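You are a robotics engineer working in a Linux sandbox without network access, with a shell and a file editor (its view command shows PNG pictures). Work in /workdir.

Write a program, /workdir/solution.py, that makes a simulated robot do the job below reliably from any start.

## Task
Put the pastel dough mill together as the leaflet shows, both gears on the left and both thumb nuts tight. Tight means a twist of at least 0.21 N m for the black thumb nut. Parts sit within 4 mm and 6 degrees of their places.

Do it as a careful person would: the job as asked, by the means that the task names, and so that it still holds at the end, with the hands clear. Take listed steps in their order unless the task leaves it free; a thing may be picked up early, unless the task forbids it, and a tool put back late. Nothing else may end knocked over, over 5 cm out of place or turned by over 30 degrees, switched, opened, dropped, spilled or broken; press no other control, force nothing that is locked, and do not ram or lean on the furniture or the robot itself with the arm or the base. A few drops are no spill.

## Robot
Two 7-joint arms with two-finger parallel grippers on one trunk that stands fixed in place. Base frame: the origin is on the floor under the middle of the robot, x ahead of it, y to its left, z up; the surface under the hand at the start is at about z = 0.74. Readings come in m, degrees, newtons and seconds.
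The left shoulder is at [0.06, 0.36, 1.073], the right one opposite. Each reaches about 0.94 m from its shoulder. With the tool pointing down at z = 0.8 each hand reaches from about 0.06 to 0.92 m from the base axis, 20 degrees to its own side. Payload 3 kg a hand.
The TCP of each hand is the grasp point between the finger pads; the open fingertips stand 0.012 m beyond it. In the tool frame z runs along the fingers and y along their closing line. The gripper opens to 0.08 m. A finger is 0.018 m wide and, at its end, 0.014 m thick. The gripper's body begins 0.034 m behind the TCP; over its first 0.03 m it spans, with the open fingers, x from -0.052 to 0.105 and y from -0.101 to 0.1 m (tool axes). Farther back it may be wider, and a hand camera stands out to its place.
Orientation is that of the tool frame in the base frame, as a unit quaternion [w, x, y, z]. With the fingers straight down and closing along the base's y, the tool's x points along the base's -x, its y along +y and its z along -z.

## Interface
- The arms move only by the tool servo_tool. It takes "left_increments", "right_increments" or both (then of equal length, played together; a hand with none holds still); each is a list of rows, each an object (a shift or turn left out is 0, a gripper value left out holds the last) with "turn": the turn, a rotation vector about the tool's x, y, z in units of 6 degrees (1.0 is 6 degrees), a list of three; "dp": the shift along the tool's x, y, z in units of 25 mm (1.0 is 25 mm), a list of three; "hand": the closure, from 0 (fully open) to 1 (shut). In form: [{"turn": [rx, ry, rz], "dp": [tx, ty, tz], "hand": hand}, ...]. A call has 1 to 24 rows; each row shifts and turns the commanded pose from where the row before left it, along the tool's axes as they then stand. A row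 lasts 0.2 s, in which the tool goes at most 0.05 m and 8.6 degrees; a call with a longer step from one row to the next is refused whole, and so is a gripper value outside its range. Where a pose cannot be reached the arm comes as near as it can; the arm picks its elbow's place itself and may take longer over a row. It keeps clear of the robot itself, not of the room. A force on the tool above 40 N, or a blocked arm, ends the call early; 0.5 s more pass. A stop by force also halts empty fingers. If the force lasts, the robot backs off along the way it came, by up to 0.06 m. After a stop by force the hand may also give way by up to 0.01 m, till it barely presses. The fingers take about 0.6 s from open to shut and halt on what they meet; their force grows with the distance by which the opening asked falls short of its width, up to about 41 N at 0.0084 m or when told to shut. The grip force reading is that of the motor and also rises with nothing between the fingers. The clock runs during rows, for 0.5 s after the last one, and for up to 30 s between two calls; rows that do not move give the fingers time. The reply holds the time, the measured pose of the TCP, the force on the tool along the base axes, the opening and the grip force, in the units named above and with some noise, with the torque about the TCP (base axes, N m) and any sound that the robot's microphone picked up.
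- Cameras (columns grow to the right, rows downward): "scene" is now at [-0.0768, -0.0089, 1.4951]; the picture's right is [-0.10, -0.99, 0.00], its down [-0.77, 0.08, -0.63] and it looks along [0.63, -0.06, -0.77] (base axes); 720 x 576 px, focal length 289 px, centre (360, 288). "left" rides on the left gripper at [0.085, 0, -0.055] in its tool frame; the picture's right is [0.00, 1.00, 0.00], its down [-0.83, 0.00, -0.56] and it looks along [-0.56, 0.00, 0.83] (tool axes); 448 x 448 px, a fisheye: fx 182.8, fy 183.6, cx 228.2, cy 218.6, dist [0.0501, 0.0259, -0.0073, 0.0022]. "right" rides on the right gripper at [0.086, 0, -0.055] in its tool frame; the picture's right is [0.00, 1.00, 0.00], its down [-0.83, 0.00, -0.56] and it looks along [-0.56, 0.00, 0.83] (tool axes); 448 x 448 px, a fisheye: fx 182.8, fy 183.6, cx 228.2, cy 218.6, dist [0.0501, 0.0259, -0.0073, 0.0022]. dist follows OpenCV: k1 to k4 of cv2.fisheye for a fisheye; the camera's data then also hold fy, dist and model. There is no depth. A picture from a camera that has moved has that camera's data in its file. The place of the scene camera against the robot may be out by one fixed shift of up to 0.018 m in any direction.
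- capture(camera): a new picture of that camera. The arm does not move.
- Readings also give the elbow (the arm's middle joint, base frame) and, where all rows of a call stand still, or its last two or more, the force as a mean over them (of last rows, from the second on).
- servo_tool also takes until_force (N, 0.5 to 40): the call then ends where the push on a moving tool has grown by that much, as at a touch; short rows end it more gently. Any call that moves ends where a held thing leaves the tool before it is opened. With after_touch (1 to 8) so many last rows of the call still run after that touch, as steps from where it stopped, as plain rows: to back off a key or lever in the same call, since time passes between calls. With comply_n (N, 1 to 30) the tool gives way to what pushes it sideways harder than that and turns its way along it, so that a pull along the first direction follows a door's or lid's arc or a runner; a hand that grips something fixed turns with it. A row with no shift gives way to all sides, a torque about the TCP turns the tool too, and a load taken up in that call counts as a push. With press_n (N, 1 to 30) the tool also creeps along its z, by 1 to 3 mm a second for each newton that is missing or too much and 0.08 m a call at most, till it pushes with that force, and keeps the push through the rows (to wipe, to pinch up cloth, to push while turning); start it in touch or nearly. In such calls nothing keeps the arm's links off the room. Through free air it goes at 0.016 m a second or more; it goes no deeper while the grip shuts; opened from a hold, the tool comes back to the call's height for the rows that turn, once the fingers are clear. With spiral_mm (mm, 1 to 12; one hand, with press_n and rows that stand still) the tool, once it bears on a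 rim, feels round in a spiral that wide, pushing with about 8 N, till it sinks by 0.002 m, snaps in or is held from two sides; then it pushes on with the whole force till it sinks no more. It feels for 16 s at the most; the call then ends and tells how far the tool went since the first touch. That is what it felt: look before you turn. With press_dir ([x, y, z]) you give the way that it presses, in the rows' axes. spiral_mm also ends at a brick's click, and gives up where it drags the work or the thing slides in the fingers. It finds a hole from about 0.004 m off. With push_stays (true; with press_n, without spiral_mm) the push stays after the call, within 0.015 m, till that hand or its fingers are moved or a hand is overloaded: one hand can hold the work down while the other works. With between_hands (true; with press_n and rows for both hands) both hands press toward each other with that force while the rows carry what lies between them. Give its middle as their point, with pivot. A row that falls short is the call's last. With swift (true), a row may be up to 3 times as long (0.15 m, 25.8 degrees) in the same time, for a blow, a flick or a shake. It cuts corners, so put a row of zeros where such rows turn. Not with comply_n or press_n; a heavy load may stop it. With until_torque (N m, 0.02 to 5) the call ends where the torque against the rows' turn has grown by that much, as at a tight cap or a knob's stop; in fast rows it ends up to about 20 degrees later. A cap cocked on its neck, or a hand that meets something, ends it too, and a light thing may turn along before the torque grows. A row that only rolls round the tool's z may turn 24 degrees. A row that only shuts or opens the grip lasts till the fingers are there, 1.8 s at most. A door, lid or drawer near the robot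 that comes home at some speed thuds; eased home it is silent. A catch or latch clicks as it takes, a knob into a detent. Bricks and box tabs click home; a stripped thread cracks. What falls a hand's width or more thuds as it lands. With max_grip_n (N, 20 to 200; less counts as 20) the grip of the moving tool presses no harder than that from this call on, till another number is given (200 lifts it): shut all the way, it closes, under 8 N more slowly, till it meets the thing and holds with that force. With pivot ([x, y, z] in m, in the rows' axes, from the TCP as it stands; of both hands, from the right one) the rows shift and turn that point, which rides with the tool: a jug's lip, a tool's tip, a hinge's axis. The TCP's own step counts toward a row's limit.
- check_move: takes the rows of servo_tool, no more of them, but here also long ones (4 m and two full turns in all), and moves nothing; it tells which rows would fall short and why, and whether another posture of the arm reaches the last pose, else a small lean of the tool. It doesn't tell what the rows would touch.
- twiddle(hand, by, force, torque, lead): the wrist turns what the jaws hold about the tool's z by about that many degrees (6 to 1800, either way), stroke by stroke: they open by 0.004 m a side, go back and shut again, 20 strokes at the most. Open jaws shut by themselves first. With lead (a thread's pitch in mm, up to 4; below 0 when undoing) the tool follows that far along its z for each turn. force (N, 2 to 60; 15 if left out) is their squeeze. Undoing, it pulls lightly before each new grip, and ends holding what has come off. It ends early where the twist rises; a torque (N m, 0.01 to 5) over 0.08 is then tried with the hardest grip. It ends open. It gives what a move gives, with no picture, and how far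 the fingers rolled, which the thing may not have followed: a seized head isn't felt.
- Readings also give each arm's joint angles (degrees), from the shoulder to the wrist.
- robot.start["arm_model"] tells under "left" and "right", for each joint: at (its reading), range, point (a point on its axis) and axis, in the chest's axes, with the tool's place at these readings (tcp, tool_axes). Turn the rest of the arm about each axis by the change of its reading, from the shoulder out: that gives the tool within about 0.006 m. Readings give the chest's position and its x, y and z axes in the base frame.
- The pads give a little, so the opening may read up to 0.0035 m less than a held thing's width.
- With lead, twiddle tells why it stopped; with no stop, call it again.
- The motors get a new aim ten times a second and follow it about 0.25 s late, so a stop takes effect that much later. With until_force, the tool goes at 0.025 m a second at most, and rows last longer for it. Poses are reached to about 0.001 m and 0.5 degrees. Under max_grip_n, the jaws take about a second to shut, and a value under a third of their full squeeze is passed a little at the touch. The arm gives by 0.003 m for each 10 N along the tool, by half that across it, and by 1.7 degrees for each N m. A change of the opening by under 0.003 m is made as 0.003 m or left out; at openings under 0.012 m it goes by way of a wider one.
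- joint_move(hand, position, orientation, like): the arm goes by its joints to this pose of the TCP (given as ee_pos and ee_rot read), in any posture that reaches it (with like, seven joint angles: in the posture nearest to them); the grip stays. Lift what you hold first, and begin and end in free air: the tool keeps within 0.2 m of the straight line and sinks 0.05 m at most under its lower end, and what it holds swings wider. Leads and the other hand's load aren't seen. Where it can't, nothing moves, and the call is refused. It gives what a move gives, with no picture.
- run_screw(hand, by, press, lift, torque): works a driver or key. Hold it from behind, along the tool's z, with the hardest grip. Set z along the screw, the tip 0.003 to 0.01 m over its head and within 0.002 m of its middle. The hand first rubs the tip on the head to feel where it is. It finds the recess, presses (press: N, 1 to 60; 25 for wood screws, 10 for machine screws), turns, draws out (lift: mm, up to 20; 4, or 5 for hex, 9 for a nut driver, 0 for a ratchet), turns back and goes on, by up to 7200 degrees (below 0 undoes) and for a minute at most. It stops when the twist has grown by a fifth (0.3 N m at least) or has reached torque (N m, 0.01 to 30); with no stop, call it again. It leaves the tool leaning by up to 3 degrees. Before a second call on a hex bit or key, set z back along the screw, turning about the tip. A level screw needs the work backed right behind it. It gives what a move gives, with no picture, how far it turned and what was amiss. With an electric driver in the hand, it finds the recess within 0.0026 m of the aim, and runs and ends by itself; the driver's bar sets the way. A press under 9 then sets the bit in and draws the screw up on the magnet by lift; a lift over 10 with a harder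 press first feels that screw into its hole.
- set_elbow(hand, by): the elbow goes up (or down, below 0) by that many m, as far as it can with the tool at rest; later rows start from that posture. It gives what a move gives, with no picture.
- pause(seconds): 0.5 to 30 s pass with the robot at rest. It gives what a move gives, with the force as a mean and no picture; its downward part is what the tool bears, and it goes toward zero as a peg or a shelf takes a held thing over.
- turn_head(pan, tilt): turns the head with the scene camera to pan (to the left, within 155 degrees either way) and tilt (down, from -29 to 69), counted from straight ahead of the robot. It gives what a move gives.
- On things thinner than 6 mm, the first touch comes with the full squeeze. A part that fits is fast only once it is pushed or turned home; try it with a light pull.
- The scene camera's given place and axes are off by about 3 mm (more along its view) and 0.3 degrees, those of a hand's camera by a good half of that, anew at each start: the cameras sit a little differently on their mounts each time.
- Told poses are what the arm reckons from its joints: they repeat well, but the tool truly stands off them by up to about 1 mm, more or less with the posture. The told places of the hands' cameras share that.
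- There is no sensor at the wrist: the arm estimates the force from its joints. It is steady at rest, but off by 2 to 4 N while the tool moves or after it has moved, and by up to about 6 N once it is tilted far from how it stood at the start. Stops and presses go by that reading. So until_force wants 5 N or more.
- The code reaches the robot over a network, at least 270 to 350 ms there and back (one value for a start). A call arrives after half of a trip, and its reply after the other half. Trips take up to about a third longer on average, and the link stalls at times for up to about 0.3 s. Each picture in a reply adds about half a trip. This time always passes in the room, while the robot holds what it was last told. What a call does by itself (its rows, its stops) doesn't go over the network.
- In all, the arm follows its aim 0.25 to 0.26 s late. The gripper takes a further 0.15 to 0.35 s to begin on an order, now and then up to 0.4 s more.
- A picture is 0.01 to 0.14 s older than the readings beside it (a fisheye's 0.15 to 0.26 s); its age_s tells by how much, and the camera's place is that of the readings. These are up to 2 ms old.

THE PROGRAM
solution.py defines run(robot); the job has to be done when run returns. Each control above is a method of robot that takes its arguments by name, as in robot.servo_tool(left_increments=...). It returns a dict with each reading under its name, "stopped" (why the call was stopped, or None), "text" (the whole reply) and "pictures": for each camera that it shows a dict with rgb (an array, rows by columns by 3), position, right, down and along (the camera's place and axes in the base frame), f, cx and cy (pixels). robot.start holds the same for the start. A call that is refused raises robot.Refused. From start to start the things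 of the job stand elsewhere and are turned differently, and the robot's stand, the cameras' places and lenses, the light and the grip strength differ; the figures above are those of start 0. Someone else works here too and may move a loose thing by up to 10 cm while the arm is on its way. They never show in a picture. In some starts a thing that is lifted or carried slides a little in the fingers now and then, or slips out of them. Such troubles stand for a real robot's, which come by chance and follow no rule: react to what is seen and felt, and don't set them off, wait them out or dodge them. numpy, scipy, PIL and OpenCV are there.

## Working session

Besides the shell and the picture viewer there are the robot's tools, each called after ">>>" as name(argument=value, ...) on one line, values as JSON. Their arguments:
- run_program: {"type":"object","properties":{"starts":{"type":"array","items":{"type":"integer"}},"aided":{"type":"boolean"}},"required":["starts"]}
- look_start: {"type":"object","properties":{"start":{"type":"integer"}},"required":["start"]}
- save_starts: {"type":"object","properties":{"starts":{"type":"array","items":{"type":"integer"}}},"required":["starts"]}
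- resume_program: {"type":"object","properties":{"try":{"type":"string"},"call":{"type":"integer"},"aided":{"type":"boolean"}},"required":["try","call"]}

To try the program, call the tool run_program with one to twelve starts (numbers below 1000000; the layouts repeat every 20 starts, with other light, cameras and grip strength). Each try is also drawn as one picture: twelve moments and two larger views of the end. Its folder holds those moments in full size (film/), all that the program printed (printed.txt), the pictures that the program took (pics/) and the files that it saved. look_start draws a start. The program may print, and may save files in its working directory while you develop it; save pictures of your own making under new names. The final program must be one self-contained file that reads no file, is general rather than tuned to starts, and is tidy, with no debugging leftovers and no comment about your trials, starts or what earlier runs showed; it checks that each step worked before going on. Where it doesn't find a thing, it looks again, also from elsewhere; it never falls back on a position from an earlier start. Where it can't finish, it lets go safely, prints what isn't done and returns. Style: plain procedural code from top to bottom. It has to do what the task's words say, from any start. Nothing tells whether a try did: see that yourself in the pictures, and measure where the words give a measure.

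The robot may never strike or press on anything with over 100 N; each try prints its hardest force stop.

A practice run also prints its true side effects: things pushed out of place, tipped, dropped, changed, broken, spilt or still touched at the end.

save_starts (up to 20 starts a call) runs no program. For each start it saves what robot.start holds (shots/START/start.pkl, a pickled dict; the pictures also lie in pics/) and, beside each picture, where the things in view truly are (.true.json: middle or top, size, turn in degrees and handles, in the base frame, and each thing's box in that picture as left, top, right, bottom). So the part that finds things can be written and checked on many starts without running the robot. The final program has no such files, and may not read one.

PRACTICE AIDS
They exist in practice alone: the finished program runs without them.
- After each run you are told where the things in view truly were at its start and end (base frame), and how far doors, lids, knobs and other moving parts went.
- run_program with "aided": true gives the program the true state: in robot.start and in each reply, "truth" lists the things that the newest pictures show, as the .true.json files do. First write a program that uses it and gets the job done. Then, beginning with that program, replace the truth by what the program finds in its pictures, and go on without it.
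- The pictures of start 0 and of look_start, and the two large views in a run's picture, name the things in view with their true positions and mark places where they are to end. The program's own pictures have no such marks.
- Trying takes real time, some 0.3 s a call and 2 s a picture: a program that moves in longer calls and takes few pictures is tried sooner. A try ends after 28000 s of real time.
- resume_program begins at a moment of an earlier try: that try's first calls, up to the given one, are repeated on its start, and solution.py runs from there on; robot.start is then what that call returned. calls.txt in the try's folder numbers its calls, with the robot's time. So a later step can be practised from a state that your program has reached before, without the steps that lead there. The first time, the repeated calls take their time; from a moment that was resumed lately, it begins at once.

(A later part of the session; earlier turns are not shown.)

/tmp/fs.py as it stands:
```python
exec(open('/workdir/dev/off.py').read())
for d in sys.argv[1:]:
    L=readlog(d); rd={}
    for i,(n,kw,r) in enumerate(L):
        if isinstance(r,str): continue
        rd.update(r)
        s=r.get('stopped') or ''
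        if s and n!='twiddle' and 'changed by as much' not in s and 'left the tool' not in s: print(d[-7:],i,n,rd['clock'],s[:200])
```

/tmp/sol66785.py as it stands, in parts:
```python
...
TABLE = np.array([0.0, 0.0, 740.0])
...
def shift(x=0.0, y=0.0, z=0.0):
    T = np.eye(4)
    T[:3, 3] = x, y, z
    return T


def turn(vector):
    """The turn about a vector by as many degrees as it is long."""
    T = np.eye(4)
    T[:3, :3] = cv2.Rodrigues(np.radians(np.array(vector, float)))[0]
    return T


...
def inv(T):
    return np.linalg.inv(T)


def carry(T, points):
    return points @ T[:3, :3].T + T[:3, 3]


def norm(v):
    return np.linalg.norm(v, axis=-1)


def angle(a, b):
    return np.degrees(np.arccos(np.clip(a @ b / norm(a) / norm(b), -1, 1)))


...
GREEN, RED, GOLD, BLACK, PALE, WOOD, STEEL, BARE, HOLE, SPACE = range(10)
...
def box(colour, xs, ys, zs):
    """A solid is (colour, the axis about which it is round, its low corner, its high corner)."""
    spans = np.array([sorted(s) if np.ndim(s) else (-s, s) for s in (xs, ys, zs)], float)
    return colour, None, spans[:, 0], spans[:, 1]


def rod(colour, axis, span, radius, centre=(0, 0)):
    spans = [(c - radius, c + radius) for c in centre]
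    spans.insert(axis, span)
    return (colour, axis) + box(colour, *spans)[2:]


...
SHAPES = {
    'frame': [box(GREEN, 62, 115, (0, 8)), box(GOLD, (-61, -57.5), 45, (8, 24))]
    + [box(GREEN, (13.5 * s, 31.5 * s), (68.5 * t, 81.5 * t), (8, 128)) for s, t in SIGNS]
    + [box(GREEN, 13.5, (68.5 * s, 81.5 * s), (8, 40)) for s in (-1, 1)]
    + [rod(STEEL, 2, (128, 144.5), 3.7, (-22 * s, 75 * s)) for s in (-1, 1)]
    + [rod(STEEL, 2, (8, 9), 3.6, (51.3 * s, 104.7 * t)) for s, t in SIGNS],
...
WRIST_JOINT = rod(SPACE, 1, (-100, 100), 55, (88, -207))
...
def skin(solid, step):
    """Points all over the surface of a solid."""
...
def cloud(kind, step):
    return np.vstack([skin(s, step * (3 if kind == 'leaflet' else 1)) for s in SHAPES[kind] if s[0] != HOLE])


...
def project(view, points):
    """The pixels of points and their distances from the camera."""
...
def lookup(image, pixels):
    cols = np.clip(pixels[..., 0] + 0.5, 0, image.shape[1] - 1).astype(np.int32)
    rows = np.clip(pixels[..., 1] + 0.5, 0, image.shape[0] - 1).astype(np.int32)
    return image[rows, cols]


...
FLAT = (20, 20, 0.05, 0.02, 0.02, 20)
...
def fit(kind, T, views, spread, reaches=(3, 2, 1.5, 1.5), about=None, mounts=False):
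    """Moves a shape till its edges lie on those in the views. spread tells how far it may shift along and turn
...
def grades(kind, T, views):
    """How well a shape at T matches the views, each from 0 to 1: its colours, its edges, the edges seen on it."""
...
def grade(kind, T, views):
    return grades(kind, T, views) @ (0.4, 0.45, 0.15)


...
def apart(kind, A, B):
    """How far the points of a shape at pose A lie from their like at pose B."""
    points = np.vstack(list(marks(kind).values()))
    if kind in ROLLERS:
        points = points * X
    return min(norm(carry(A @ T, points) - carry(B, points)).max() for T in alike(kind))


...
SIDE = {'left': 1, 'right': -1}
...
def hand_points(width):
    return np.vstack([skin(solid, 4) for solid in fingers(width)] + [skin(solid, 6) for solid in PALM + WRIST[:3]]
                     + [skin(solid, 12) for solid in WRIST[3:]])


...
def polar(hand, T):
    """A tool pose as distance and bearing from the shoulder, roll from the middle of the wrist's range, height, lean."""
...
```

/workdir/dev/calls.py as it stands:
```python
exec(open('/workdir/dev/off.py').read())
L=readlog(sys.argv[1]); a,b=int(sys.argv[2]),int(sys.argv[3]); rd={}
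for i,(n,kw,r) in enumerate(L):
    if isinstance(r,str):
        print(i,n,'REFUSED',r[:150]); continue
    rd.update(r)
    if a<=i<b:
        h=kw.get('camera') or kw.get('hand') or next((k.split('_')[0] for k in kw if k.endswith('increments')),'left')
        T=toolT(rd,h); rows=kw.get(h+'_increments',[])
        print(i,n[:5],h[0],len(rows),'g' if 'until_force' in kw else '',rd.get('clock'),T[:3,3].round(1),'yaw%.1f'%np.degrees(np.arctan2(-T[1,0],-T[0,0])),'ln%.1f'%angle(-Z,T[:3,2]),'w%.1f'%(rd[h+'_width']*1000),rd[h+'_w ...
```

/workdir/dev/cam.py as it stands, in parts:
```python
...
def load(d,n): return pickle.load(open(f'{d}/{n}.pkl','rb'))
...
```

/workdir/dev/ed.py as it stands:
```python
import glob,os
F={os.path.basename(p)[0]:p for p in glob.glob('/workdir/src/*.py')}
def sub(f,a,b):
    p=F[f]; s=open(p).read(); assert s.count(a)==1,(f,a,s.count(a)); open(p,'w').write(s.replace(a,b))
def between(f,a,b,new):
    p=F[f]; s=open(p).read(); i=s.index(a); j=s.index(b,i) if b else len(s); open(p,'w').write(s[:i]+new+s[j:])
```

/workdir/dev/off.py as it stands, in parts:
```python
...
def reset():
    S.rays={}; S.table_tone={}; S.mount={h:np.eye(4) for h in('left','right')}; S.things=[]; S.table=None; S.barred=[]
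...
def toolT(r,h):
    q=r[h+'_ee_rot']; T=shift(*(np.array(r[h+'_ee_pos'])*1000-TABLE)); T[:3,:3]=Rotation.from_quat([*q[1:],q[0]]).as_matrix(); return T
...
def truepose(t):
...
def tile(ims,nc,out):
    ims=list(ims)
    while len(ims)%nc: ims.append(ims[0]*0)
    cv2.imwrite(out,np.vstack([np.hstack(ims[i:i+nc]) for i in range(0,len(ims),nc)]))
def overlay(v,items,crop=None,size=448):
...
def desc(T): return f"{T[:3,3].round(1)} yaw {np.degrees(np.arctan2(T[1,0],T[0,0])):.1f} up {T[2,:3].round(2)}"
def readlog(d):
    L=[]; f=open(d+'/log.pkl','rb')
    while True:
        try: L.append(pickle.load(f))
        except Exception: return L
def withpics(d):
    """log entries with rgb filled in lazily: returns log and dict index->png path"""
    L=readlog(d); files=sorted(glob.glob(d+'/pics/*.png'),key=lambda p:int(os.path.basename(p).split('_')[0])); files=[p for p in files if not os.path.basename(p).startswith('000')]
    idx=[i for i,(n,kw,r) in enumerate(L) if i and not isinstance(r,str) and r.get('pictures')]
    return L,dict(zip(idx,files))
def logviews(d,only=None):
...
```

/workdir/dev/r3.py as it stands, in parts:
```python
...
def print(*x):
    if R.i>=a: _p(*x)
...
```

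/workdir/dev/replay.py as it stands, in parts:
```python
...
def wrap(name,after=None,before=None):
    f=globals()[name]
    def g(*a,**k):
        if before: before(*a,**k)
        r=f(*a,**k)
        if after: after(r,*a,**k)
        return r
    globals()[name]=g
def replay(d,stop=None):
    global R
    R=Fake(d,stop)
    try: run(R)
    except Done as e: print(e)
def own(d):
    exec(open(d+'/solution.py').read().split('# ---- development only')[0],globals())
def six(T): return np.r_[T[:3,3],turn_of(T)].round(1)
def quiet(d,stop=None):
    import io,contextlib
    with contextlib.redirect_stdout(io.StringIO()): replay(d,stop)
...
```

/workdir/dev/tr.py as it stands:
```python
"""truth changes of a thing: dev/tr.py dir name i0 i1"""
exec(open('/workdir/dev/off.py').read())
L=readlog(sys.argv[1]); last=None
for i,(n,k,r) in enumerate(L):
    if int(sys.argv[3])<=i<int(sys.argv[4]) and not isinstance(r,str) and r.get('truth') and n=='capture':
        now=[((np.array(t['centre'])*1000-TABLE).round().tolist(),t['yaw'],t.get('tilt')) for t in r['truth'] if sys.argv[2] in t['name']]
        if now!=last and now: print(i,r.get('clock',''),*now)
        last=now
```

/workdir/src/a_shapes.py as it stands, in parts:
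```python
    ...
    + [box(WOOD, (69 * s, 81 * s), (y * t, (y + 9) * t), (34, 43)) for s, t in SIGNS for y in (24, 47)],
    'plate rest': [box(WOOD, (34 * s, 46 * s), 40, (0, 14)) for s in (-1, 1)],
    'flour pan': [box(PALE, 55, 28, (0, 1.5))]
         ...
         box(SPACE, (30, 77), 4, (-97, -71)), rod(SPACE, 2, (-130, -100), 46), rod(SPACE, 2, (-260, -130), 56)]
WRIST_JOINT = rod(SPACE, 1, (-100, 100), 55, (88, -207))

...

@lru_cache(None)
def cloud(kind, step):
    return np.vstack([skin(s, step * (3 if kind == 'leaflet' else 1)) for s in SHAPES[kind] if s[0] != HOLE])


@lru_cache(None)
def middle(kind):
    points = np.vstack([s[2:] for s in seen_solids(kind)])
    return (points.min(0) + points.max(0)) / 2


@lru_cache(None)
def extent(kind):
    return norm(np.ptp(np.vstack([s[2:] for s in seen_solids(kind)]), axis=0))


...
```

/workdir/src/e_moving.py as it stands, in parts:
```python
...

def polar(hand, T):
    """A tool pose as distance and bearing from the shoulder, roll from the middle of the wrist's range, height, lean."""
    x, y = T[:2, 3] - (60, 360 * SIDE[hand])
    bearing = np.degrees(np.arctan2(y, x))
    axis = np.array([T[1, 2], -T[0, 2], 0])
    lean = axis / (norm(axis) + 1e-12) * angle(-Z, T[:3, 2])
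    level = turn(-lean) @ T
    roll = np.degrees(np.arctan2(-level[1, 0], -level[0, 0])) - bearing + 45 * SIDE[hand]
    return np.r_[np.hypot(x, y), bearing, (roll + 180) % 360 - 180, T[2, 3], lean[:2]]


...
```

```bash
cd /workdir; cat > dev/arm.py <<'EOF'
exec(open('/workdir/dev/off.py').read())
def chain(start,h,q):
    m=start['arm_model'][h]; C=np.eye(4); C[:3,:3]=np.array(start['chest axes']).T; C[:3,3]=np.array(start['chest position'])*1000-TABLE
    T=C.copy(); pts=[]
    for j,a in zip(m['joints'],q):
        p=np.array(j['point'])*1000; pts.append((carry(T,p),T[:3,:3]@j['axis'])); T=T@shift(*p)@turn((a-j['at'])*np.array(j['axis']))@shift(*-p)
    return pts,carry(T,np.array(m['tcp'])*1000)
if __name__=='__main__':
    L=readlog(sys.argv[1]); rd={}; h=sys.argv[2]
    for i,(n,kw,r) in enumerate(L):
        if isinstance(r,str): continue
        rd.update(r)
        if int(sys.argv[3])<=i<int(sys.argv[4]) and n=='servo_tool':
            pts,tcp=chain(L[0][2],h,rd[h+'_joint angles'])
            print(i,rd[h+'_joint angles'],'elbow',(np.array(rd[h+'_elbow'])*1000-TABLE).round(),'j5',pts[4][0].round(),'j6',pts[5][0].round(),pts[5][1].round(2),'j7',pts[6][0].round(),'tcp',tcp.round())
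EOF
python3 - <<'EOF'
exec(open('/workdir/dev/off.py').read())
L=readlog('runs/015_start67'); print(L[0][2]['arm_model']['left'])
print(L[120][2]['text'][:900])
T=toolT({**L[0][2],**L[118][2]},'left')
for r in L[120][1]['left_increments'][:8]:
    T=T@shift(*np.array(r['dp'])*25)@turn(np.array(r['turn'])*6); print(T[:3,3].round(1),desc(T))
EOF
python3 dev/arm.py runs/015_start67 left 103 124; python3 dev/arm.py runs/015_start65 right 281 290;  python3 dev/arm.py runs/015_start65 right 312 319
```

```text
{'at': [1.8, 0.4, 4.33, 115.1, -0.04, 64.52, 6.17], 'range': [[-164.0, 164.0], [-99.0, 99.0], [-164.0, 164.0], [6.0, 174.0], [-164.0, 164.0], [-33.0, 179.0], [-209.0, 119.0]], 'point': [[0.06, 0.36, 0.0], [0.06, 0.36, 0.0], [0.0622, 0.3599, 0.316], [0.1443, 0.3511, 0.3154], [0.5242, 0.3103, 0.2245], [0.5242, 0.3103, 0.2245], [0.6116, 0.3009, 0.1175]], 'axis': [[0.0, 0.0, -1.0], [0.0314, 0.9995, 0.0], [-0.0071, 0.0002, -1.0], [0.1067, 0.9943, -0.0005], [-0.8974, 0.0965, 0.4306], [0.107, 0.9943, 0.0001], [0.0005, -0.0002, 1.0]], 'slides': [False, False, False, False, False, False, False], 'tcp': [0.6116, 0.3009, 0.0175], 'tool_axes': [[-1.0, -0.0006, 0.0005], [-0.0006, 1.0, 0.0002], [-0.0005, 0.0002, -1.0]]}
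clock: 274.9
left_ee_pos: [0.5887, 0.4817, 0.7787]
left_ee_rot: [0.0, 0.051, 0.999, -0.001]
left_wrist_force: [0.4, 0.7, 0.8]
left_wrist_torque: [0.05, 0.16, 0.04]
left_width: 0.0
left_finger_force: 22.6
left_joint angles: [-10.5, 29.6, -2.2, 127.3, 2.9, 23.1, -20.9]
left_elbow: [0.2839, 0.4049, 1.307]
right_ee_pos: [0.3965, -0.6184, 1.0895]
right_ee_rot: [0.0, 0.003, 1.0, -0.001]
right_wrist_force: [-1.0, 0.5, 0.2]
right_wrist_torque: [-0.09, -0.3, -0.11]
right_width: 0.08
right_finger_force: 0.0
right_joint angles: [-10.1, -24.7, -25.1, 139.0, -11.5, 64.1, -27.7]
right_elbow: [-0.01, -0.3829, 1.391]
left joints allow a turn about the tool's z of: [230.0, -180.0]
chest position: [0.0003, 0.0002, 1.073]
chest axes: [[1.0, 0.0, -0.0002], [0.0, 1.0, -0.0002], [0.0002, 0.0002, 1.0]]
head pan, tilt: [5.0, 56.0]
stops so far: 1, the hardest at 40 N
stopped in row 4 (left hand): the force on t
[578.8 499.1  31.5] [578.8 499.1  31.5] yaw -179.0 up [ 0.01 -0.01 -1.  ]
[584.4 486.9  34.5] [584.4 486.9  34.5] yaw 176.2 up [ 0.01 -0.01 -1.  ]
[591.2 471.1  34.5] [591.2 471.1  34.5] yaw 170.1 up [ 0.   -0.01 -1.  ]
[597.5 455.1  34.5] [597.5 455.1  34.5] yaw 164.0 up [ 0.   -0.01 -1.  ]
[602.9 439.9  34.5] [602.9 439.9  34.5] yaw 158.3 up [ 0.   -0.01 -1.  ]
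[608.2 423.3  34.5] [608.2 423.3  34.5] yaw 152.2 up [ 0.   -0.01 -1.  ]
[612.7 407.6  34.6] [612.7 407.6  34.6] yaw 146.5 up [ 0.   -0.01 -1.  ]
[617.1 390.6  34.6] [617.1 390.6  34.6] yaw 140.4 up [ 0. -0. -1.]Traceback (most recent call last):
  File "/workdir/dev/arm.py", line 14, in <module>
    pts,tcp=chain(L[0][2],h,rd[h+'_joint angles'])
            ~~~~~^^^^^^^^^^^^^^^^^^^^^^^^^^^^^^^^^
  File "/workdir/dev/arm.py", line 5, in chain
    for j,a in zip(m['joints'],q):
                   ~^^^^^^^^^^
KeyError: 'joints'
Traceback (most recent call last):
  File "/workdir/dev/arm.py", line 14, in <module>
    pts,tcp=chain(L[0][2],h,rd[h+'_joint angles'])
            ~~~~~^^^^^^^^^^^^^^^^^^^^^^^^^^^^^^^^^
  File "/workdir/dev/arm.py", line 5, in chain
    for j,a in zip(m['joints'],q):
                   ~^^^^^^^^^^
KeyError: 'joints'
Traceback (most recent call last):
  File "/workdir/dev/arm.py", line 14, in <module>
    pts,tcp=chain(L[0][2],h,rd[h+'_joint angles'])
            ~~~~~^^^^^^^^^^^^^^^^^^^^^^^^^^^^^^^^^
  File "/workdir/dev/arm.py", line 5, in chain
    for j,a in zip(m['joints'],q):
                   ~^^^^^^^^^^
KeyError: 'joints'
```

```bash
cd /workdir; python3 - <<'EOF'
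s=open('dev/arm.py').read()
s=s.replace("for j,a in zip(m['joints'],q):","for j,a in zip([dict(at=a,point=p,axis=x) for a,p,x in zip(m['at'],m['point'],m['axis'])],q):")
open('dev/arm.py','w').write(s)
EOF
python3 dev/arm.py runs/015_start65 right 277 290;  python3 dev/arm.py runs/015_start65 right 310 320; python3 /tmp/fs.py runs/013_* runs/014_*; python3 - <<'EOF'
exec(open('/workdir/dev/off.py').read())
L=readlog('runs/015_start65'); print(L[286][2]['text'][-700:]); print(L[316][2]['text'][-500:])
EOF
ls runs/015_start65/film | head -20
```

```text
278 [-6.2, 54.3, 35.1, 92.9, 10.6, 36.0, -94.1] elbow [ 359. -345.  463.] j5 [ 618. -149.  242.] j6 [ 618. -149.  242.] [-0.09  0.82  0.56] j7 [694. -78. 150.] tcp [683. -23.  67.]
279 [-5.1, 59.0, 34.0, 90.6, 9.7, 34.0, -95.4] elbow [ 369. -341.  437.] j5 [ 619. -148.  204.] j6 [ 619. -148.  204.] [-0.07  0.83  0.56] j7 [695. -79. 111.] tcp [684. -24.  28.]
280 [-4.7, 59.5, 33.6, 90.5, 9.6, 33.4, -95.1] elbow [ 370. -340.  434.] j5 [ 617. -147.  198.] j6 [ 617. -147.  198.] [-0.06  0.83  0.55] j7 [694. -78. 105.] tcp [683. -24.  22.]
281 [-4.5, 60.3, 33.5, 89.9, 9.4, 33.2, -95.2] elbow [ 371. -339.  430.] j5 [ 618. -146.  193.] j6 [ 618. -146.  193.] [-0.06  0.83  0.55] j7 [694. -78. 100.] tcp [684. -23.  16.]
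282 [-4.5, 60.3, 33.5, 89.8, 9.3, 33.5, -95.4] elbow [ 371. -339.  430.] j5 [ 618. -146.  193.] j6 [ 618. -146.  193.] [-0.06  0.83  0.55] j7 [694. -78. 100.] tcp [684. -23.  17.]
285 [37.7, 56.4, -11.3, 77.1, -33.7, 77.7, -44.1] elbow [ 314. -185.  441.] j5 [619. -37. 242.] j6 [619. -37. 242.] [-0.72  0.45 -0.54] j7 [680. -79. 125.] tcp [ 680. -155.   61.]
286 [37.3, 58.6, -11.2, 75.6, -33.6, 76.8, -43.4] elbow [ 318. -184.  428.] j5 [621. -39. 226.] j6 [621. -39. 226.] [-0.72  0.45 -0.53] j7 [683. -80. 109.] tcp [ 683. -156.   44.]
287 [37.3, 58.6, -11.2, 75.6, -33.6, 76.8, -43.5] elbow [ 318. -184.  428.] j5 [621. -39. 226.] j6 [621. -39. 226.] [-0.72  0.45 -0.53] j7 [683. -80. 109.] tcp [ 683. -156.   44.]
289 [11.2, 35.6, 7.2, 103.9, -6.3, 40.7, -68.3] elbow [ 304. -301.  542.] j5 [ 598. -193.  306.] j6 [ 598. -193.  306.] [-0.37  0.93  0.  ] j7 [ 680. -160.  199.] tcp [ 680. -160.   99.]
310 [-13.7, 53.3, 33.1, 101.4, 17.0, 29.3, -101.6] elbow [ 357. -386.  466.] j5 [ 603. -225.  206.] j6 [ 603. -225.  206.] [0.15 0.82 0.55] j7 [ 685. -174.  107.] tcp [ 681. -118.   25.]
311 [-13.1, 53.6, 32.6, 101.4, 16.7, 28.9, -101.3] elbow [ 358. -384.  465.] j5 [ 601. -223.  201.] j6 [ 601. -223.  201.] [0.14 0.83 0.54] j7 [ 684. -172.  102.] tcp [ 680. -117.   19.]
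312 [-13.1, 53.5, 32.6, 101.4, 16.7, 28.9, -101.3] elbow [ 358. -384.  465.] j5 [ 601. -223.  202.] j6 [ 601. -223.  202.] [0.14 0.83 0.54] j7 [ 684. -172.  103.] tcp [ 680. -117.   20.]
315 [39.9, 54.0, -19.3, 79.2, -34.5, 78.8, -48.9] elbow [ 309. -188.  455.] j5 [634. -71. 269.] j6 [634. -71. 269.] [-0.65  0.42 -0.63] j7 [ 701. -128.  162.] tcp [ 701. -211.  106.]
316 [38.4, 62.5, -18.1, 74.5, -33.7, 76.5, -45.9] elbow [ 324. -183.  410.] j5 [637. -73. 200.] j6 [637. -73. 200.] [-0.69  0.4  -0.6 ] j7 [ 701. -129.   90.] tcp [ 700. -212.   35.]
317 [38.4, 62.5, -18.1, 74.5, -33.7, 76.5, -45.9] elbow [ 324. -183.  410.] j5 [637. -73. 200.] j6 [637. -73. 200.] [-0.69  0.4  -0.6 ] j7 [ 701. -129.   90.] tcp [ 700. -212.   35.]
319 [9.5, 35.9, 3.0, 103.0, -2.7, 41.2, -75.9] elbow [ 308. -314.  541.] j5 [ 614. -242.  306.] j6 [ 614. -242.  306.] [-0.24  0.97 -0.  ] j7 [ 700. -221.  199.] tcp [ 700. -221.   99.]
958]
right_ee_pos: [0.6826, -0.1553, 0.7836]
right_ee_rot: [-0.295, -0.639, 0.644, -0.3]
right_wrist_force: [1.8, 0.9, -1.7]
right_wrist_torque: [-0.23, 0.02, -0.04]
right_width: 0.0359
right_finger_force: 44.9
right_joint angles: [37.3, 58.6, -11.2, 75.6, -33.6, 76.8, -43.4]
right_elbow: [0.318, -0.1841, 1.1681]
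right joints allow a turn about the tool's z of: [190.0, -170.0]
the right forearm leant on something, up to 26 N
chest position: [0.0, -0.0002, 1.073]
chest axes: [[1.0, 0.0, 0.0], [0.0, 1.0, 0.0], [0.0, 0.0, 1.0]]
head pan, tilt: [0.1, 59.0]
stops so far: 1
stopped in row 6 (right hand): the arm was blocked (forearm on something outside); the commanded pose is now the measured one
ht_width: 0.0351
right_finger_force: 44.9
right_joint angles: [38.4, 62.5, -18.1, 74.5, -33.7, 76.5, -45.9]
right_elbow: [0.3239, -0.1829, 1.15]
right joints allow a turn about the tool's z of: [190.0, -170.0]
the right forearm leant on something, up to 13 N
chest position: [0.0, -0.0002, 1.073]
chest axes: [[1.0, 0.0, 0.0], [0.0, 1.0, 0.0], [0.0, 0.0, 1.0]]
head pan, tilt: [0.1, 59.0]
stops so far: 2
stopped in row 15 (right hand): the arm was blocked; the commanded pose is now the measured one
00_0s.png
01_41s.png
02_89s.png
03_157s.png
04_227s.png
05_322s.png
06_452s.png
07_625s.png
08_812s.png
09_1006s.png
10_1252s.png
11_1487s.png
```

```bash
cd /workdir; cat > /tmp/el.py <<'EOF'
__name__='x'
exec(open('/workdir/dev/arm.py').read())
D=[]
for d in sorted(glob.glob('runs/01[345]_*')):
    L=readlog(d); rd={}
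    for i,(n,kw,r) in enumerate(L):
        if isinstance(r,str): continue
        rd.update(r)
        if n=='servo_tool':
            h=[k for k in kw if k.endswith('increments')][0].split('_')[0]; T=toolT(rd,h)
            if T[2,3]<130 and len(kw[h+'_increments'])>1:
                pts,tcp=chain(L[0][2],h,rd[h+'_joint angles'])
                D.append((d[-11:],i,h,T,pts[5][0],pts[5][1],np.array(rd[h+'_elbow'])*1000-TABLE,rd[h+'_joint angles']))
pickle.dump(D,open('/tmp/el.pkl','wb'))
EOF
python3 /tmp/el.py; cat > /tmp/el2.py <<'EOF'
exec(open('/workdir/dev/off.py').read())
D=pickle.load(open('/tmp/el.pkl','rb')); print(len(D))
lean=np.array([angle(-Z,d[3][:3,2]) for d in D])
def err(f,z):
    out=[]
    for d,i,h,T,j6,ax,el,q in D:
        w=carry(T,-207*Z); sh=np.array([60,360*SIDE[h],0.]); e=sh+(w-sh)*f; e[2]=z if z is not None else w[2]
        b=(e-w)@T[:3,:3]; a=carry(inv(T),j6)
        out.append((np.degrees(np.arctan2(a[1],a[0])-np.arctan2(b[1],b[0]))+180)%360-180)
    return np.array(out)
for f,z in ((0,None),(0.45,450),(0.45,500),(0.4,550)):
    e=np.abs(err(f,z)); print(f,z,*['| lean %d-%d n=%d p50 %.0f p95 %.0f max %.0f'%(a,b,m.sum(),*np.percentile(e[m],(50,95,100))) for a,b in ((0,5),(5,28),(28,90)) for m in [(lean>=a)&(lean<b)]])
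# side of the j6 axis against the tool frame turned toward j6
s=[]
for d,i,h,T,j6,ax,el,q in D:
    a=carry(inv(T),j6); J=T@turn(np.degrees(np.arctan2(a[1],a[0]))*Z); s.append((h,round(float(J[:3,1]@ax))))
from collections import Counter; print(Counter(s))
F=shift(508,50,0); P=carry(F,cloud('frame',2.0))
for d,i,h,T,j6,ax,el,q in D:
    if d.endswith('start65') and i in(285,286,316):
        u=(P-j6)@ax; r=norm(P-j6-u[:,None]*ax); k=np.argsort(np.hypot(np.maximum(u-100,0),np.maximum(r-45,0)))[:3]; print(i,[(P[j].round(),round(u[j]),round(r[j])) for j in k])
EOF
python3 /tmp/el2.py
```

```text
3946
0 None | lean 0-5 n=3277 p50 9 p95 35 max 58 | lean 5-28 n=529 p50 11 p95 42 max 64 | lean 28-90 n=140 p50 27 p95 97 max 122
0.45 450 | lean 0-5 n=3277 p50 9 p95 35 max 58 | lean 5-28 n=529 p50 9 p95 31 max 50 | lean 28-90 n=140 p50 19 p95 51 max 60
0.45 500 | lean 0-5 n=3277 p50 9 p95 35 max 58 | lean 5-28 n=529 p50 9 p95 30 max 48 | lean 28-90 n=140 p50 16 p95 47 max 62
0.4 550 | lean 0-5 n=3277 p50 9 p95 35 max 58 | lean 5-28 n=529 p50 9 p95 30 max 48 | lean 28-90 n=140 p50 15 p95 50 max 64
Counter({('right', 1): 1987, ('left', 1): 1959})
285 [(array([534., -25., 144.]), 118, 53), (array([533., -27., 144.]), 118, 54), (array([533., -23., 144.]), 119, 52)]
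286 [(array([533., -27., 144.]), 112, 44), (array([533., -28., 144.]), 112, 45), (array([534., -25., 144.]), 112, 43)]
316 [(array([533., -27., 144.]), 124, 27), (array([533., -28., 144.]), 124, 27), (array([534., -25., 144.]), 124, 26)]
```

View /workdir/runs/015_start65/film/07_625s.png

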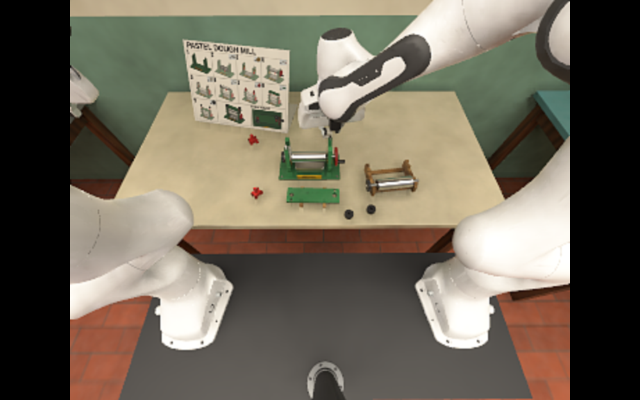

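```bash
cd /workdir; cat > /tmp/rest.py <<'EOF'
exec(open('/workdir/dev/off.py').read())
SHAPES['plate rest'].append(box(WOOD,34,8,(0,7)))
ims=[]
for d in ('runs/015_start60','runs/015_start69'):
    L,P=withpics(d); T=[truepose(t)[1] for n,k,r in L[:40] if not isinstance(r,str) for t in r.get('truth') or [] if t['name']=='wooden rest'][0]
    reset(); V=logviews(d,only=[i for i in P if i>345])[1:]
    V=[v for v in V if project(v,T[None,:3,3])[1][0]<lookup(v['free'],project(v,T[None,:3,3])[0])[0]]
    V.sort(key=lambda v: project(v,T[None,:3,3])[1][0])
    T2=fit('plate rest',T,V[:6],FLAT); print(desc(T),desc(T2),grades('plate rest',T2,V[:6]))
    for v in V[:3]: ims+=[overlay(v,[],(T[:3,3],70),400),overlay(v,[('plate rest',T2)],(T[:3,3],70),400)]
tile(ims,4,'viz/a.png')
EOF
python3 /tmp/rest.py
```

```text
[429. -52.   0.] yaw -91.0 up [0. 0. 1.] [429.4 -52.    0.1] yaw -91.0 up [-0. -0.  1.] [0.74 0.41 0.74]
[424.  38.   0.] yaw -101.0 up [0. 0. 1.] [424.3  36.4   0. ] yaw -100.7 up [ 0. -0.  1.] [0.76 0.54 0.75]
```

View /workdir/viz/a.png

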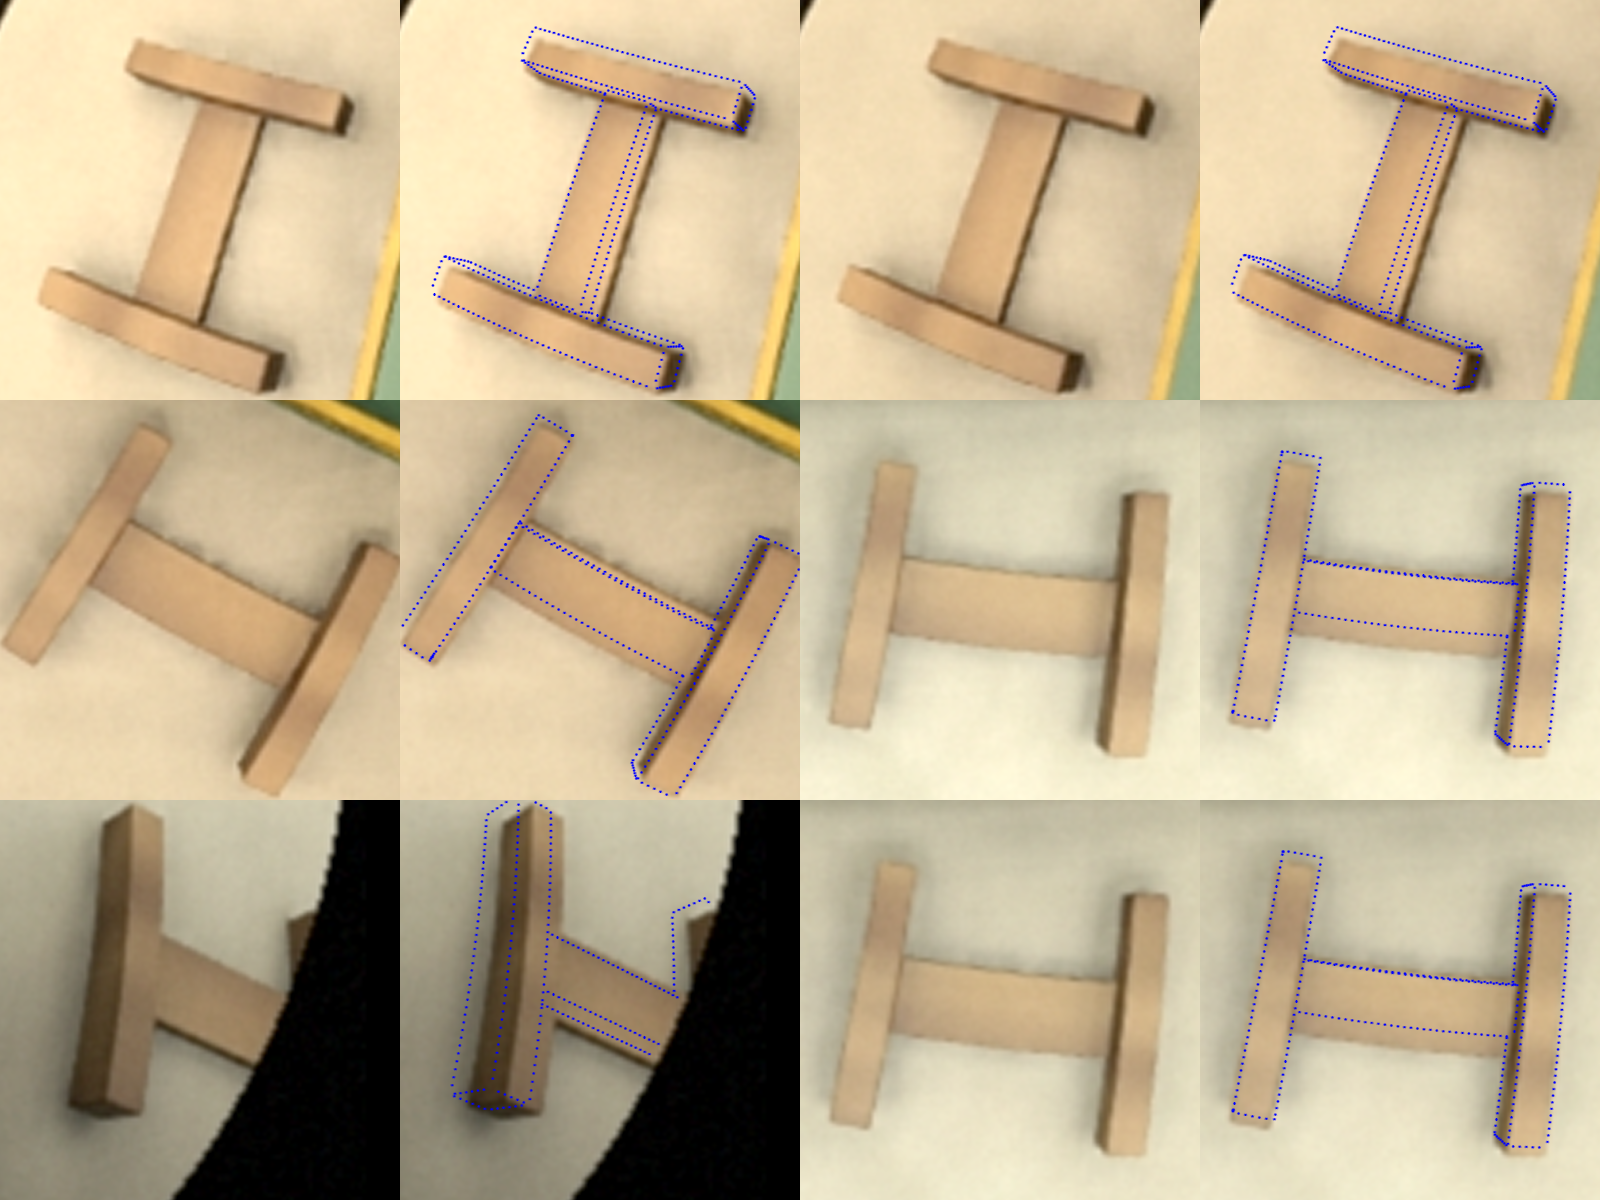

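```bash
cd /workdir; cat > /tmp/mv.py <<'EOF'
exec(open('/workdir/dev/off.py').read())
for d in sorted(glob.glob('runs/01[1-5]_*')):
    L=readlog(d); last={}; out=[]
    for i,(n,k,r) in enumerate(L):
        if isinstance(r,str): continue
        for t in r.get('truth') or []:
            if t['name'] in('roller rest','wooden rest','leaflet'):
                c=np.array(t['centre'])*1000
                if t['name'] in last and (norm(c-last[t['name']][0])>2.5 or abs(t['yaw']-last[t['name']][1])>2): out.append((i,t['name'],(c-last[t['name']][0]).round().tolist(),t['yaw']-last[t['name']][1]))
                last[t['name']]=(c,t['yaw'])
    if out: print(d[5:],out)
EOF
python3 /tmp/mv.py; python3 dev/tr.py runs/015_start67 "wheel" 160 230; python3 dev/calls.py runs/015_start67 192 206;  python3 dev/r3.py runs/015_start68 60 150; python3 dev/r3.py runs/015_start79 960 1060;  python3 dev/r3.py runs/015_start61 470 600
```

```text
013_start37 [(204, 'leaflet', [12.0, 5.0, 0.0], -3.0)]
015_start63 [(383, 'wooden rest', [-3.0, -4.0, 0.0], 3.0)]
163  ([646.0, -269.0, 40.0], -106.0, 0)
172  ([647.0, -270.0, 40.0], -106.0, 0)
177  ([622.0, -224.0, 50.0], -99.0, 92)
201  ([660.0, -491.0, 29.0], -82.0, 4)
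224  ([659.0, -491.0, 29.0], -81.0, 4)
227  ([560.0, 33.0, 178.0], -90.0, 0)
192 servo r 1  433.9 [ 629.4 -206.8   61.4] yaw83.7 ln23.7 w39.2 [0.0, 1.1, 0.4]  
193 captu r 0  433.9 [ 629.4 -206.8   61.4] yaw83.7 ln23.7 w39.2 [0.0, 1.1, 0.4]  
194 check r 3  433.9 [ 629.4 -206.8   61.4] yaw83.7 ln23.7 w39.2 [0.0, 1.1, 0.4]  every row is in reach
195 servo r 20  441.2 [ 599.6 -475.4   53.3] yaw89.7 ln12.3 w39.2 [0.0, 0.4, -2.1]  
196 servo r 3 g 442.8 [ 600.8 -476.6   42.5] yaw89.7 ln12.3 w39.2 [0.4, 1.4, -3.3]  
197 servo r 5 g 444.7 [ 601.  -476.1   37.9] yaw89.6 ln12.6 w39.2 [-0.7, 1.6, 3.9]  
198 servo r 1  446.7 [ 601.1 -476.1   38.1] yaw89.6 ln12.5 w47.4 [0.9, 1.1, 1.2]  
199 check r 7  446.7 [ 601.1 -476.1   38.1] yaw89.6 ln12.5 w47.4 [0.9, 1.1, 1.2]  every row is in reach
200 servo r 18  451.9 [ 599.6 -491.7   98.9] yaw0.2 ln3.8 w47.2 [-2.0, 0.5, 1.8]  
201 captu r 0  451.9 [ 599.6 -491.7   98.9] yaw0.2 ln3.8 w47.2 [-2.0, 0.5, 1.8]  
202 servo r 1  454.0 [ 599.7 -491.7   98.9] yaw0.2 ln3.8 w60.2 [-2.0, 0.6, 1.8]  
203 servo r 16  458.1 [ 600.3 -491.7  108.7] yaw89.9 ln4.4 w60.2 [-0.6, 0.5, 0.7]  
204 captu r 0  458.1 [ 600.3 -491.7  108.7] yaw89.9 ln4.4 w60.2 [-0.6, 0.5, 0.7]  
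205 servo r 1  460.4 [ 600.3 -491.7  108.7] yaw89.9 ln4.4 w68.2 [-0.6, 0.5, 0.7]  
31 plan flour pan left cost 1.0 lean 0 grasp [-14.   0.  20.] direct [735.4 404.8  -0.5] yaw 142.0 up [0. 0. 1.]
43 lose flour pan [735.7 402.5  -0.2] yaw -37.8 up [-0.  0.  1.]
At 114 s, the fingers did not get the flour pan as planned.
52 plan flour pan left cost 0.7 lean 0 grasp [-14.   0.  20.] direct [697.1 398.1  -0.5] yaw -38.4 up [0. 0. 1.]
end
396 plan thumb nut left cost 4.4 lean 0 grasp [ 0.  0. 23.] direct [ 255.4 -330.5   -0.2] yaw 141.2 up [-0.  0.  1.]
407 lose thumb nut [ 255.3 -330.6    0.4] yaw 141.1 up [-0.  0.  1.]
At 1011 s, the fingers did not get the thumb nut as planned.
418 plan thumb nut right cost 1.9 lean 48 grasp [ 0.  0. 18.] move [ 263.1 -403.1    0.6] yaw 48.0 up [-0. -0.  1.]
end
219 plan spacer block left cost 3.0 lean 0 grasp [ 0.  0. 37.] direct [619.1 156.5   0.1] yaw 4.8 up [0. 0. 1.]
230 lose spacer block [618.8 157.4   0.3] yaw 3.3 up [0. 0. 1.]
At 507 s, the fingers did not get the spacer block as planned.
239 plan spacer block left cost 1.4 lean 8 grasp [ 0.  0. 37.] direct [531.6 139.5  -0.8] yaw 5.6 up [-0. -0.  1.]
At 551 s, the spacer block slipped out of the fingers.
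260 plan spacer block left cost 4.0 lean 50 grasp [-7.  0. 29.] move [615.8 112.7  17.4] yaw 80.7 up [-1. -0. -0.]
end
```

```bash
cd /workdir; python3 - <<'EOF'
exec(open('/workdir/dev/ed.py').read())
sub('a',"""    'plate rest': [box(WOOD, (34 * s, 46 * s), 40, (0, 14)) for s in (-1, 1)],""",
"""    'plate rest': [box(WOOD, (34 * s, 46 * s), 40, (0, 14)) for s in (-1, 1)] + [box(WOOD, 34, 12, (0, 4))],""")
sub('a',"WRIST_JOINT = rod(SPACE, 1, (-100, 100), 55, (88, -207))","WRIST_JOINT = rod(SPACE, 1, (-60, 130), 52, (88, -207))")
between('e','@lru_cache(None)\ndef joint_points():','def polar(hand, T):','''@lru_cache(None)
def joint_points(play):
    return np.vstack([carry(turn(swivel * Z), skin(WRIST_JOINT, 13)) for swivel in range(-play, play + 1, 30)])


def arm_points(hand, T, width):
    """Points all over the hand at pose T and on the wrist joint behind it. That joint stands toward the elbow,
    with some play, as the arm picks the elbow's place itself."""
    wrist = carry(T, -207 * Z)
    back = np.r_[0.55 * ((60, 360 * SIDE[hand]) - wrist[:2]), 500 - wrist[2]] @ T[:3, :3]
    joint = T @ turn(np.degrees(np.arctan2(back[1], back[0])) * Z)
    return np.vstack([carry(T, hand_points(round(width))), carry(joint, joint_points(30 if T[2, 2] < -0.88 else 60))])


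''')
EOF
python3 dev/calls.py runs/013_start37 199 207; python3 dev/arm.py runs/013_start37 left 199 207; python3 dev/tr.py runs/013_start37 leaflet 0 300
cat > /tmp/hs.py <<'EOF'
exec(open('/workdir/dev/off.py').read())
print(len(hand_points(50)),len(joint_points(30)),len(joint_points(60)))
D=pickle.load(open('/tmp/el.pkl','rb'))
# least true clearance between the housing and the leaflet in the logged postures
lf={}
for d in sorted(glob.glob('runs/01[345]_*')):
    L=readlog(d); t=[t for n,k,r in L[:60] if not isinstance(r,str) for t in r.get('truth') or [] if t['name']=='leaflet']
    if t: lf[d[-11:]]=carry(truepose(t[0])[1],skin(SHAPES['leaflet'][0],8))
out=[]
for d,i,h,T,j6,ax,el,q in D:
    if d in lf:
        u=(lf[d]-j6)@ax; r=norm(lf[d]-j6-u[:,None]*ax); out.append((np.hypot(np.maximum(np.abs(u-35)-95,0),np.maximum(r-52,0)).min().round(),d,i,h,round(angle(-Z,T[:3,2]))))
print(sorted(out)[:12])
EOF
python3 /tmp/hs.py
```

```text
199 check l 5  553.0 [399.2 619.4 349.8] yaw-0.0 ln0.1 w80.1 [0.1, 0.9, 0.3]  every row is in reach
200 servo l 24  559.0 [856.5 520.  101.2] yaw-152.0 ln39.8 w80.1 [0.6, 1.4, 1.2]  
201 servo l 1  560.1 [856.3 520.  100.9] yaw-152.0 ln39.8 w80.1 [0.7, 1.3, 1.2]  
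202 captu l 0  560.1 [856.3 520.  100.9] yaw-152.0 ln39.8 w80.1 [0.7, 1.3, 1.2]  
203 servo l 1  562.2 [856.3 520.  100.9] yaw-152.0 ln39.8 w75.9 [0.8, 1.1, 0.4]  
204 servo l 5  564.1 [876.9 531.  102.1] yaw-151.5 ln40.1 w75.9 [0.4, 0.4, 3.0]  
205 captu l 0  564.1 [876.9 531.  102.1] yaw-151.5 ln40.1 w75.9 [0.4, 0.4, 3.0]  
206 servo l 1  566.2 [876.6 531.2 101.7] yaw-151.3 ln40.3 w79.8 [0.2, 0.4, 2.4]  
200 [4.8, 56.6, -20.2, 85.2, -2.5, 3.3, -150.4] elbow [368. 363. 442.] j5 [667. 468. 211.] j6 [667. 468. 211.] [-0.08  0.95  0.31] j7 [800. 489. 178.] tcp [857. 520. 101.]
201 [4.8, 56.6, -20.2, 85.2, -2.5, 3.3, -150.5] elbow [368. 363. 442.] j5 [667. 468. 211.] j6 [667. 468. 211.] [-0.08  0.95  0.31] j7 [800. 489. 178.] tcp [857. 520. 101.]
203 [4.8, 56.6, -20.2, 85.2, -2.5, 3.3, -150.5] elbow [368. 363. 442.] j5 [667. 468. 211.] j6 [667. 468. 211.] [-0.08  0.95  0.31] j7 [800. 489. 178.] tcp [857. 520. 101.]
204 [3.6, 60.5, -20.2, 77.7, 1.6, 6.6, -153.9] elbow [374. 369. 421.] j5 [688. 473. 209.] j6 [688. 473. 209.] [-0.13  0.95  0.28] j7 [821. 500. 178.] tcp [877. 531. 102.]
206 [3.5, 60.4, -20.1, 77.8, 1.7, 6.4, -153.9] elbow [374. 369. 421.] j5 [688. 473. 209.] j6 [688. 473. 209.] [-0.13  0.95  0.28] j7 [820. 501. 179.] tcp [877. 531. 103.]
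5  ([929.0, 334.0, 133.0], -93.0, 0)
16  ([929.0, 334.0, 133.0], -93.0, 0)
34  ([929.0, 334.0, 133.0], -93.0, 0)
48  ([929.0, 334.0, 133.0], -93.0, 0)
62  ([929.0, 334.0, 133.0], -93.0, 0)
76  ([929.0, 334.0, 133.0], -93.0, 0)
90  ([929.0, 334.0, 133.0], -93.0, 0)
104  ([929.0, 334.0, 133.0], -93.0, 0)
118  ([929.0, 334.0, 133.0], -93.0, 0)
132  ([929.0, 334.0, 133.0], -93.0, 0)
146  ([929.0, 334.0, 133.0], -93.0, 0)
160  ([929.0, 334.0, 133.0], -93.0, 0)
174  ([929.0, 334.0, 133.0], -93.0, 0)
188  ([929.0, 334.0, 133.0], -93.0, 0)
202  ([930.0, 334.0, 133.0], -93.0, 0)
205  ([942.0, 339.0, 133.0], -96.0, 0)
209  ([943.0, 339.0, 133.0], -96.0, 0)
217  ([943.0, 339.0, 133.0], -96.0, 0)
231  ([943.0, 339.0, 133.0], -96.0, 0)
244  ([943.0, 339.0, 133.0], -96.0, 0)
271  ([943.0, 339.0, 133.0], -96.0, 0)
294  ([943.0, 339.0, 133.0], -96.0, 0)
4634 1830 3050
[(np.float64(1.0), '014_start54', 263, 'left', 46), (np.float64(3.0), '014_start54', 262, 'left', 46), (np.float64(7.0), '014_start54', 261, 'left', 46), (np.float64(25.0), '014_start54', 260, 'left', 46), (np.float64(32.0), '014_start54', 255, 'left', 46), (np.float64(40.0), '014_start54', 258, 'left', 46), (np.float64(59.0), '014_start54', 246, 'left', 6), (np.float64(60.0), '014_start54', 245, 'left', 6), (np.float64(64.0), '014_start54', 244, 'left', 6), (np.float64(83.0), '014_start54', 243, 'left', 6), (np.float64(87.0), '014_start56', 350, 'left', 24), (np.float64(88.0), '014_start56', 349, 'left', 24)]
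```

```bash
cd /workdir; python3 dev/calls.py runs/015_start63 566 577; python3 - <<'EOF'
exec(open('/workdir/dev/off.py').read())
L=readlog('runs/015_start63'); print(L[572][1]); print(L[572][2]['text'][-600:])
EOF
cat > /tmp/cs3.py <<'EOF'
exec(open('/workdir/dev/replay.py').read())
import io,contextlib
for d in sys.argv[1:]:
    own(d); got=[]; out=[]
    wrap('look',lambda v,h: got.append(v))
    cur={}
    _fit=fit
    def fit(kind,T,views,spread,*a,**k):
        r=_fit(kind,T,views,spread,*a,**k)
        if tuple(spread)==(3,3,3,1,1,2): out.append((kind,grade(kind,r,views),apart(kind,r,cur['seat']),six(inv(cur['seat'])@r)))
        return r
    wrap('check_seat',None,lambda p,s: cur.update(seat=s))
    quiet(d)
    pickle.dump(out,open('/tmp/cs_%s.pkl'%d[-7:],'wb'))
EOF
(python3 /tmp/cs3.py runs/015_start6[0-5] & python3 /tmp/cs3.py runs/015_start6[7-9] runs/015_start7*; wait); python3 - <<'EOF'
import pickle,glob,numpy as np
np.set_printoptions(precision=2,suppress=True,linewidth=200)
D=[x for f in glob.glob('/tmp/cs_start*.pkl') for x in pickle.load(open(f,'rb'))]
for k in dict.fromkeys(x[0] for x in D):
    g=np.array([x[1] for x in D if x[0]==k]); a=np.array([x[2] for x in D if x[0]==k])
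    print(k,len(g),'grade',np.sort(g)[:4],np.median(g).round(2),'apart',np.median(a).round(2),np.sort(a)[-4:])
print([x[3] for x in D if x[0]=='flour pan'])
EOF
```

```text
566 captu r 0  1213.9 [336.   53.5  97.9] yaw14.9 ln0.1 w79.9 [0.5, -0.3, -0.3]  
567 servo r 1  1215.5 [336.   53.5  97.9] yaw14.9 ln0.1 w79.9 [0.4, -0.3, -0.3]  
568 servo r 16  1219.6 [336.3  53.   99.8] yaw105.0 ln0.0 w79.9 [-0.5, 0.7, -1.4]  
569 captu r 0  1219.6 [336.3  53.   99.8] yaw105.0 ln0.0 w79.9 [-0.5, 0.7, -1.4]  
570 servo r 7 g 1222.7 [334.9  53.7  69.2] yaw105.0 ln0.0 w79.9 [0.5, 0.4, -0.5]  
571 servo r 8 g 1225.1 [335.6  53.4  31.9] yaw105.0 ln0.0 w79.9 [1.1, 0.1, -1.4]  
572 servo r 3 g 1226.6 [335.9  53.6  26.2] yaw105.0 ln0.2 w79.9 [0.7, 0.4, -1.2] ght hand): the force on the tool passed its limit at 40 
573 servo r 1  1227.7 [335.9  53.4  26.3] yaw105.0 ln0.2 w79.9 [0.6, 0.3, -1.0]  
574 servo r 9  1230.3 [336.5  53.8 200.9] yaw105.0 ln0.2 w79.9 [0.7, 0.9, -1.3]  
575 servo r 18  1234.8 [335.8  53.3 190. ] yaw-148.8 ln0.1 w79.9 [0.4, 0.1, -1.2]  
576 captu r 0  1234.8 [335.8  53.3 190. ] yaw-148.8 ln0.1 w79.9 [0.4, 0.1, -1.2]  
{'right_increments': [{'dp': [-1.218465728783258e-05, -0.001758164931857209, 0.11253570111886503], 'turn': [0.00025471325736755186, 0.0011569822655253662, -0.0016826279394258528]}, {'dp': [-2.5509829537782025e-05, -0.0017551665300788956, 0.11253574569179477], 'turn': [0.0002547132573675521, 0.0011569822655253666, -0.001682627939426175]}, {'dp': [-3.88355352103531e-05, -0.001752170475128878, 0.1125357885702823], 'turn': [0.00025471325736755186, 0.0011569822655253658, -0.001682627939425645]}], 'until_force': 9}
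, 0.4, -1.2]
right_wrist_torque: [0.3, 0.07, -0.13]
right_width: 0.0799
right_finger_force: 0.0
right_joint angles: [-3.7, 47.6, 53.4, 129.8, -68.5, 39.7, -3.6]
right_elbow: [0.33, -0.3109, 1.25]
right joints allow a turn about the tool's z of: [210.0, -210.0]
chest position: [0.0002, -0.0001, 1.0731]
chest axes: [[1.0, 0.0, -0.0001], [0.0, 1.0, 0.0], [0.0001, 0.0, 1.0]]
head pan, tilt: [-0.4, 52.0]
stops so far: 1, the hardest at 40 N
stopped in row 3 (right hand): the force on the tool passed its limit at 40 N (the readings are from after the stop); the commanded pose is now the measured one
flour pan 12 grade [0.61 0.64 0.66 0.67] 0.67 apart 1.9 [2.2  3.07 3.21 3.23]
bottom bearing 24 grade [0.65 0.67 0.67 0.67] 0.74 apart 1.01 [1.54 1.66 1.7  2.16]
hand wheel roller 12 grade [0.6  0.61 0.64 0.64] 0.66 apart 1.26 [1.52 1.76 1.77 2.93]
spacer block 24 grade [0.66 0.67 0.67 0.69] 0.74 apart 1.11 [1.4  1.46 1.52 1.6 ]
plain roller 12 grade [0.62 0.62 0.63 0.63] 0.66 apart 0.96 [1.12 1.25 1.43 1.86]
top bearing 24 grade [0.65 0.65 0.66 0.66] 0.69 apart 0.88 [1.27 1.5  1.53 3.81]
top plate 11 grade [0.69 0.8  0.81 0.82] 0.83 apart 1.25 [1.38 1.65 1.81 3.18]
thumb nut 22 grade [0.7  0.71 0.73 0.73] 0.76 apart 1.43 [1.72 1.73 1.77 1.8 ]
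[array([-0.4,  0.1,  0.5, -1.1, -1.1, -0. ]), array([ 0.6, -0.4,  2.2, -1.4,  0.4,  0. ]), array([ 0.7,  0. , -0.8,  0.6, -1. ,  0.2]), array([-0.3, -0.4,  1.6, -0.5, -1.4,  0.1]), array([ 0.6,  0.2, -1. ,  0.9, -0.1, -0.2]), array([ 1.1,  0.3, -2.2, -0.9, -0.2,  0.1]), array([ 0.2, -0.2,  0.4, -0.9, -0.6, -0.2]), array([-0.5, -0.1, -0.7,  0.9,  0.3, -0.2]), array([ 0.5,  0. , -0. , -0.9,  0.5, -0. ]), array([-0.3, -0.4,  0.1, -1.2,  1.2,  0. ]), array([-0.4, -0.6, -0.2, -1.5, -0.8, -0.3]), array([ 1.3, -0.4, -0.1, -1.3, -1.2, -0.1])]
```

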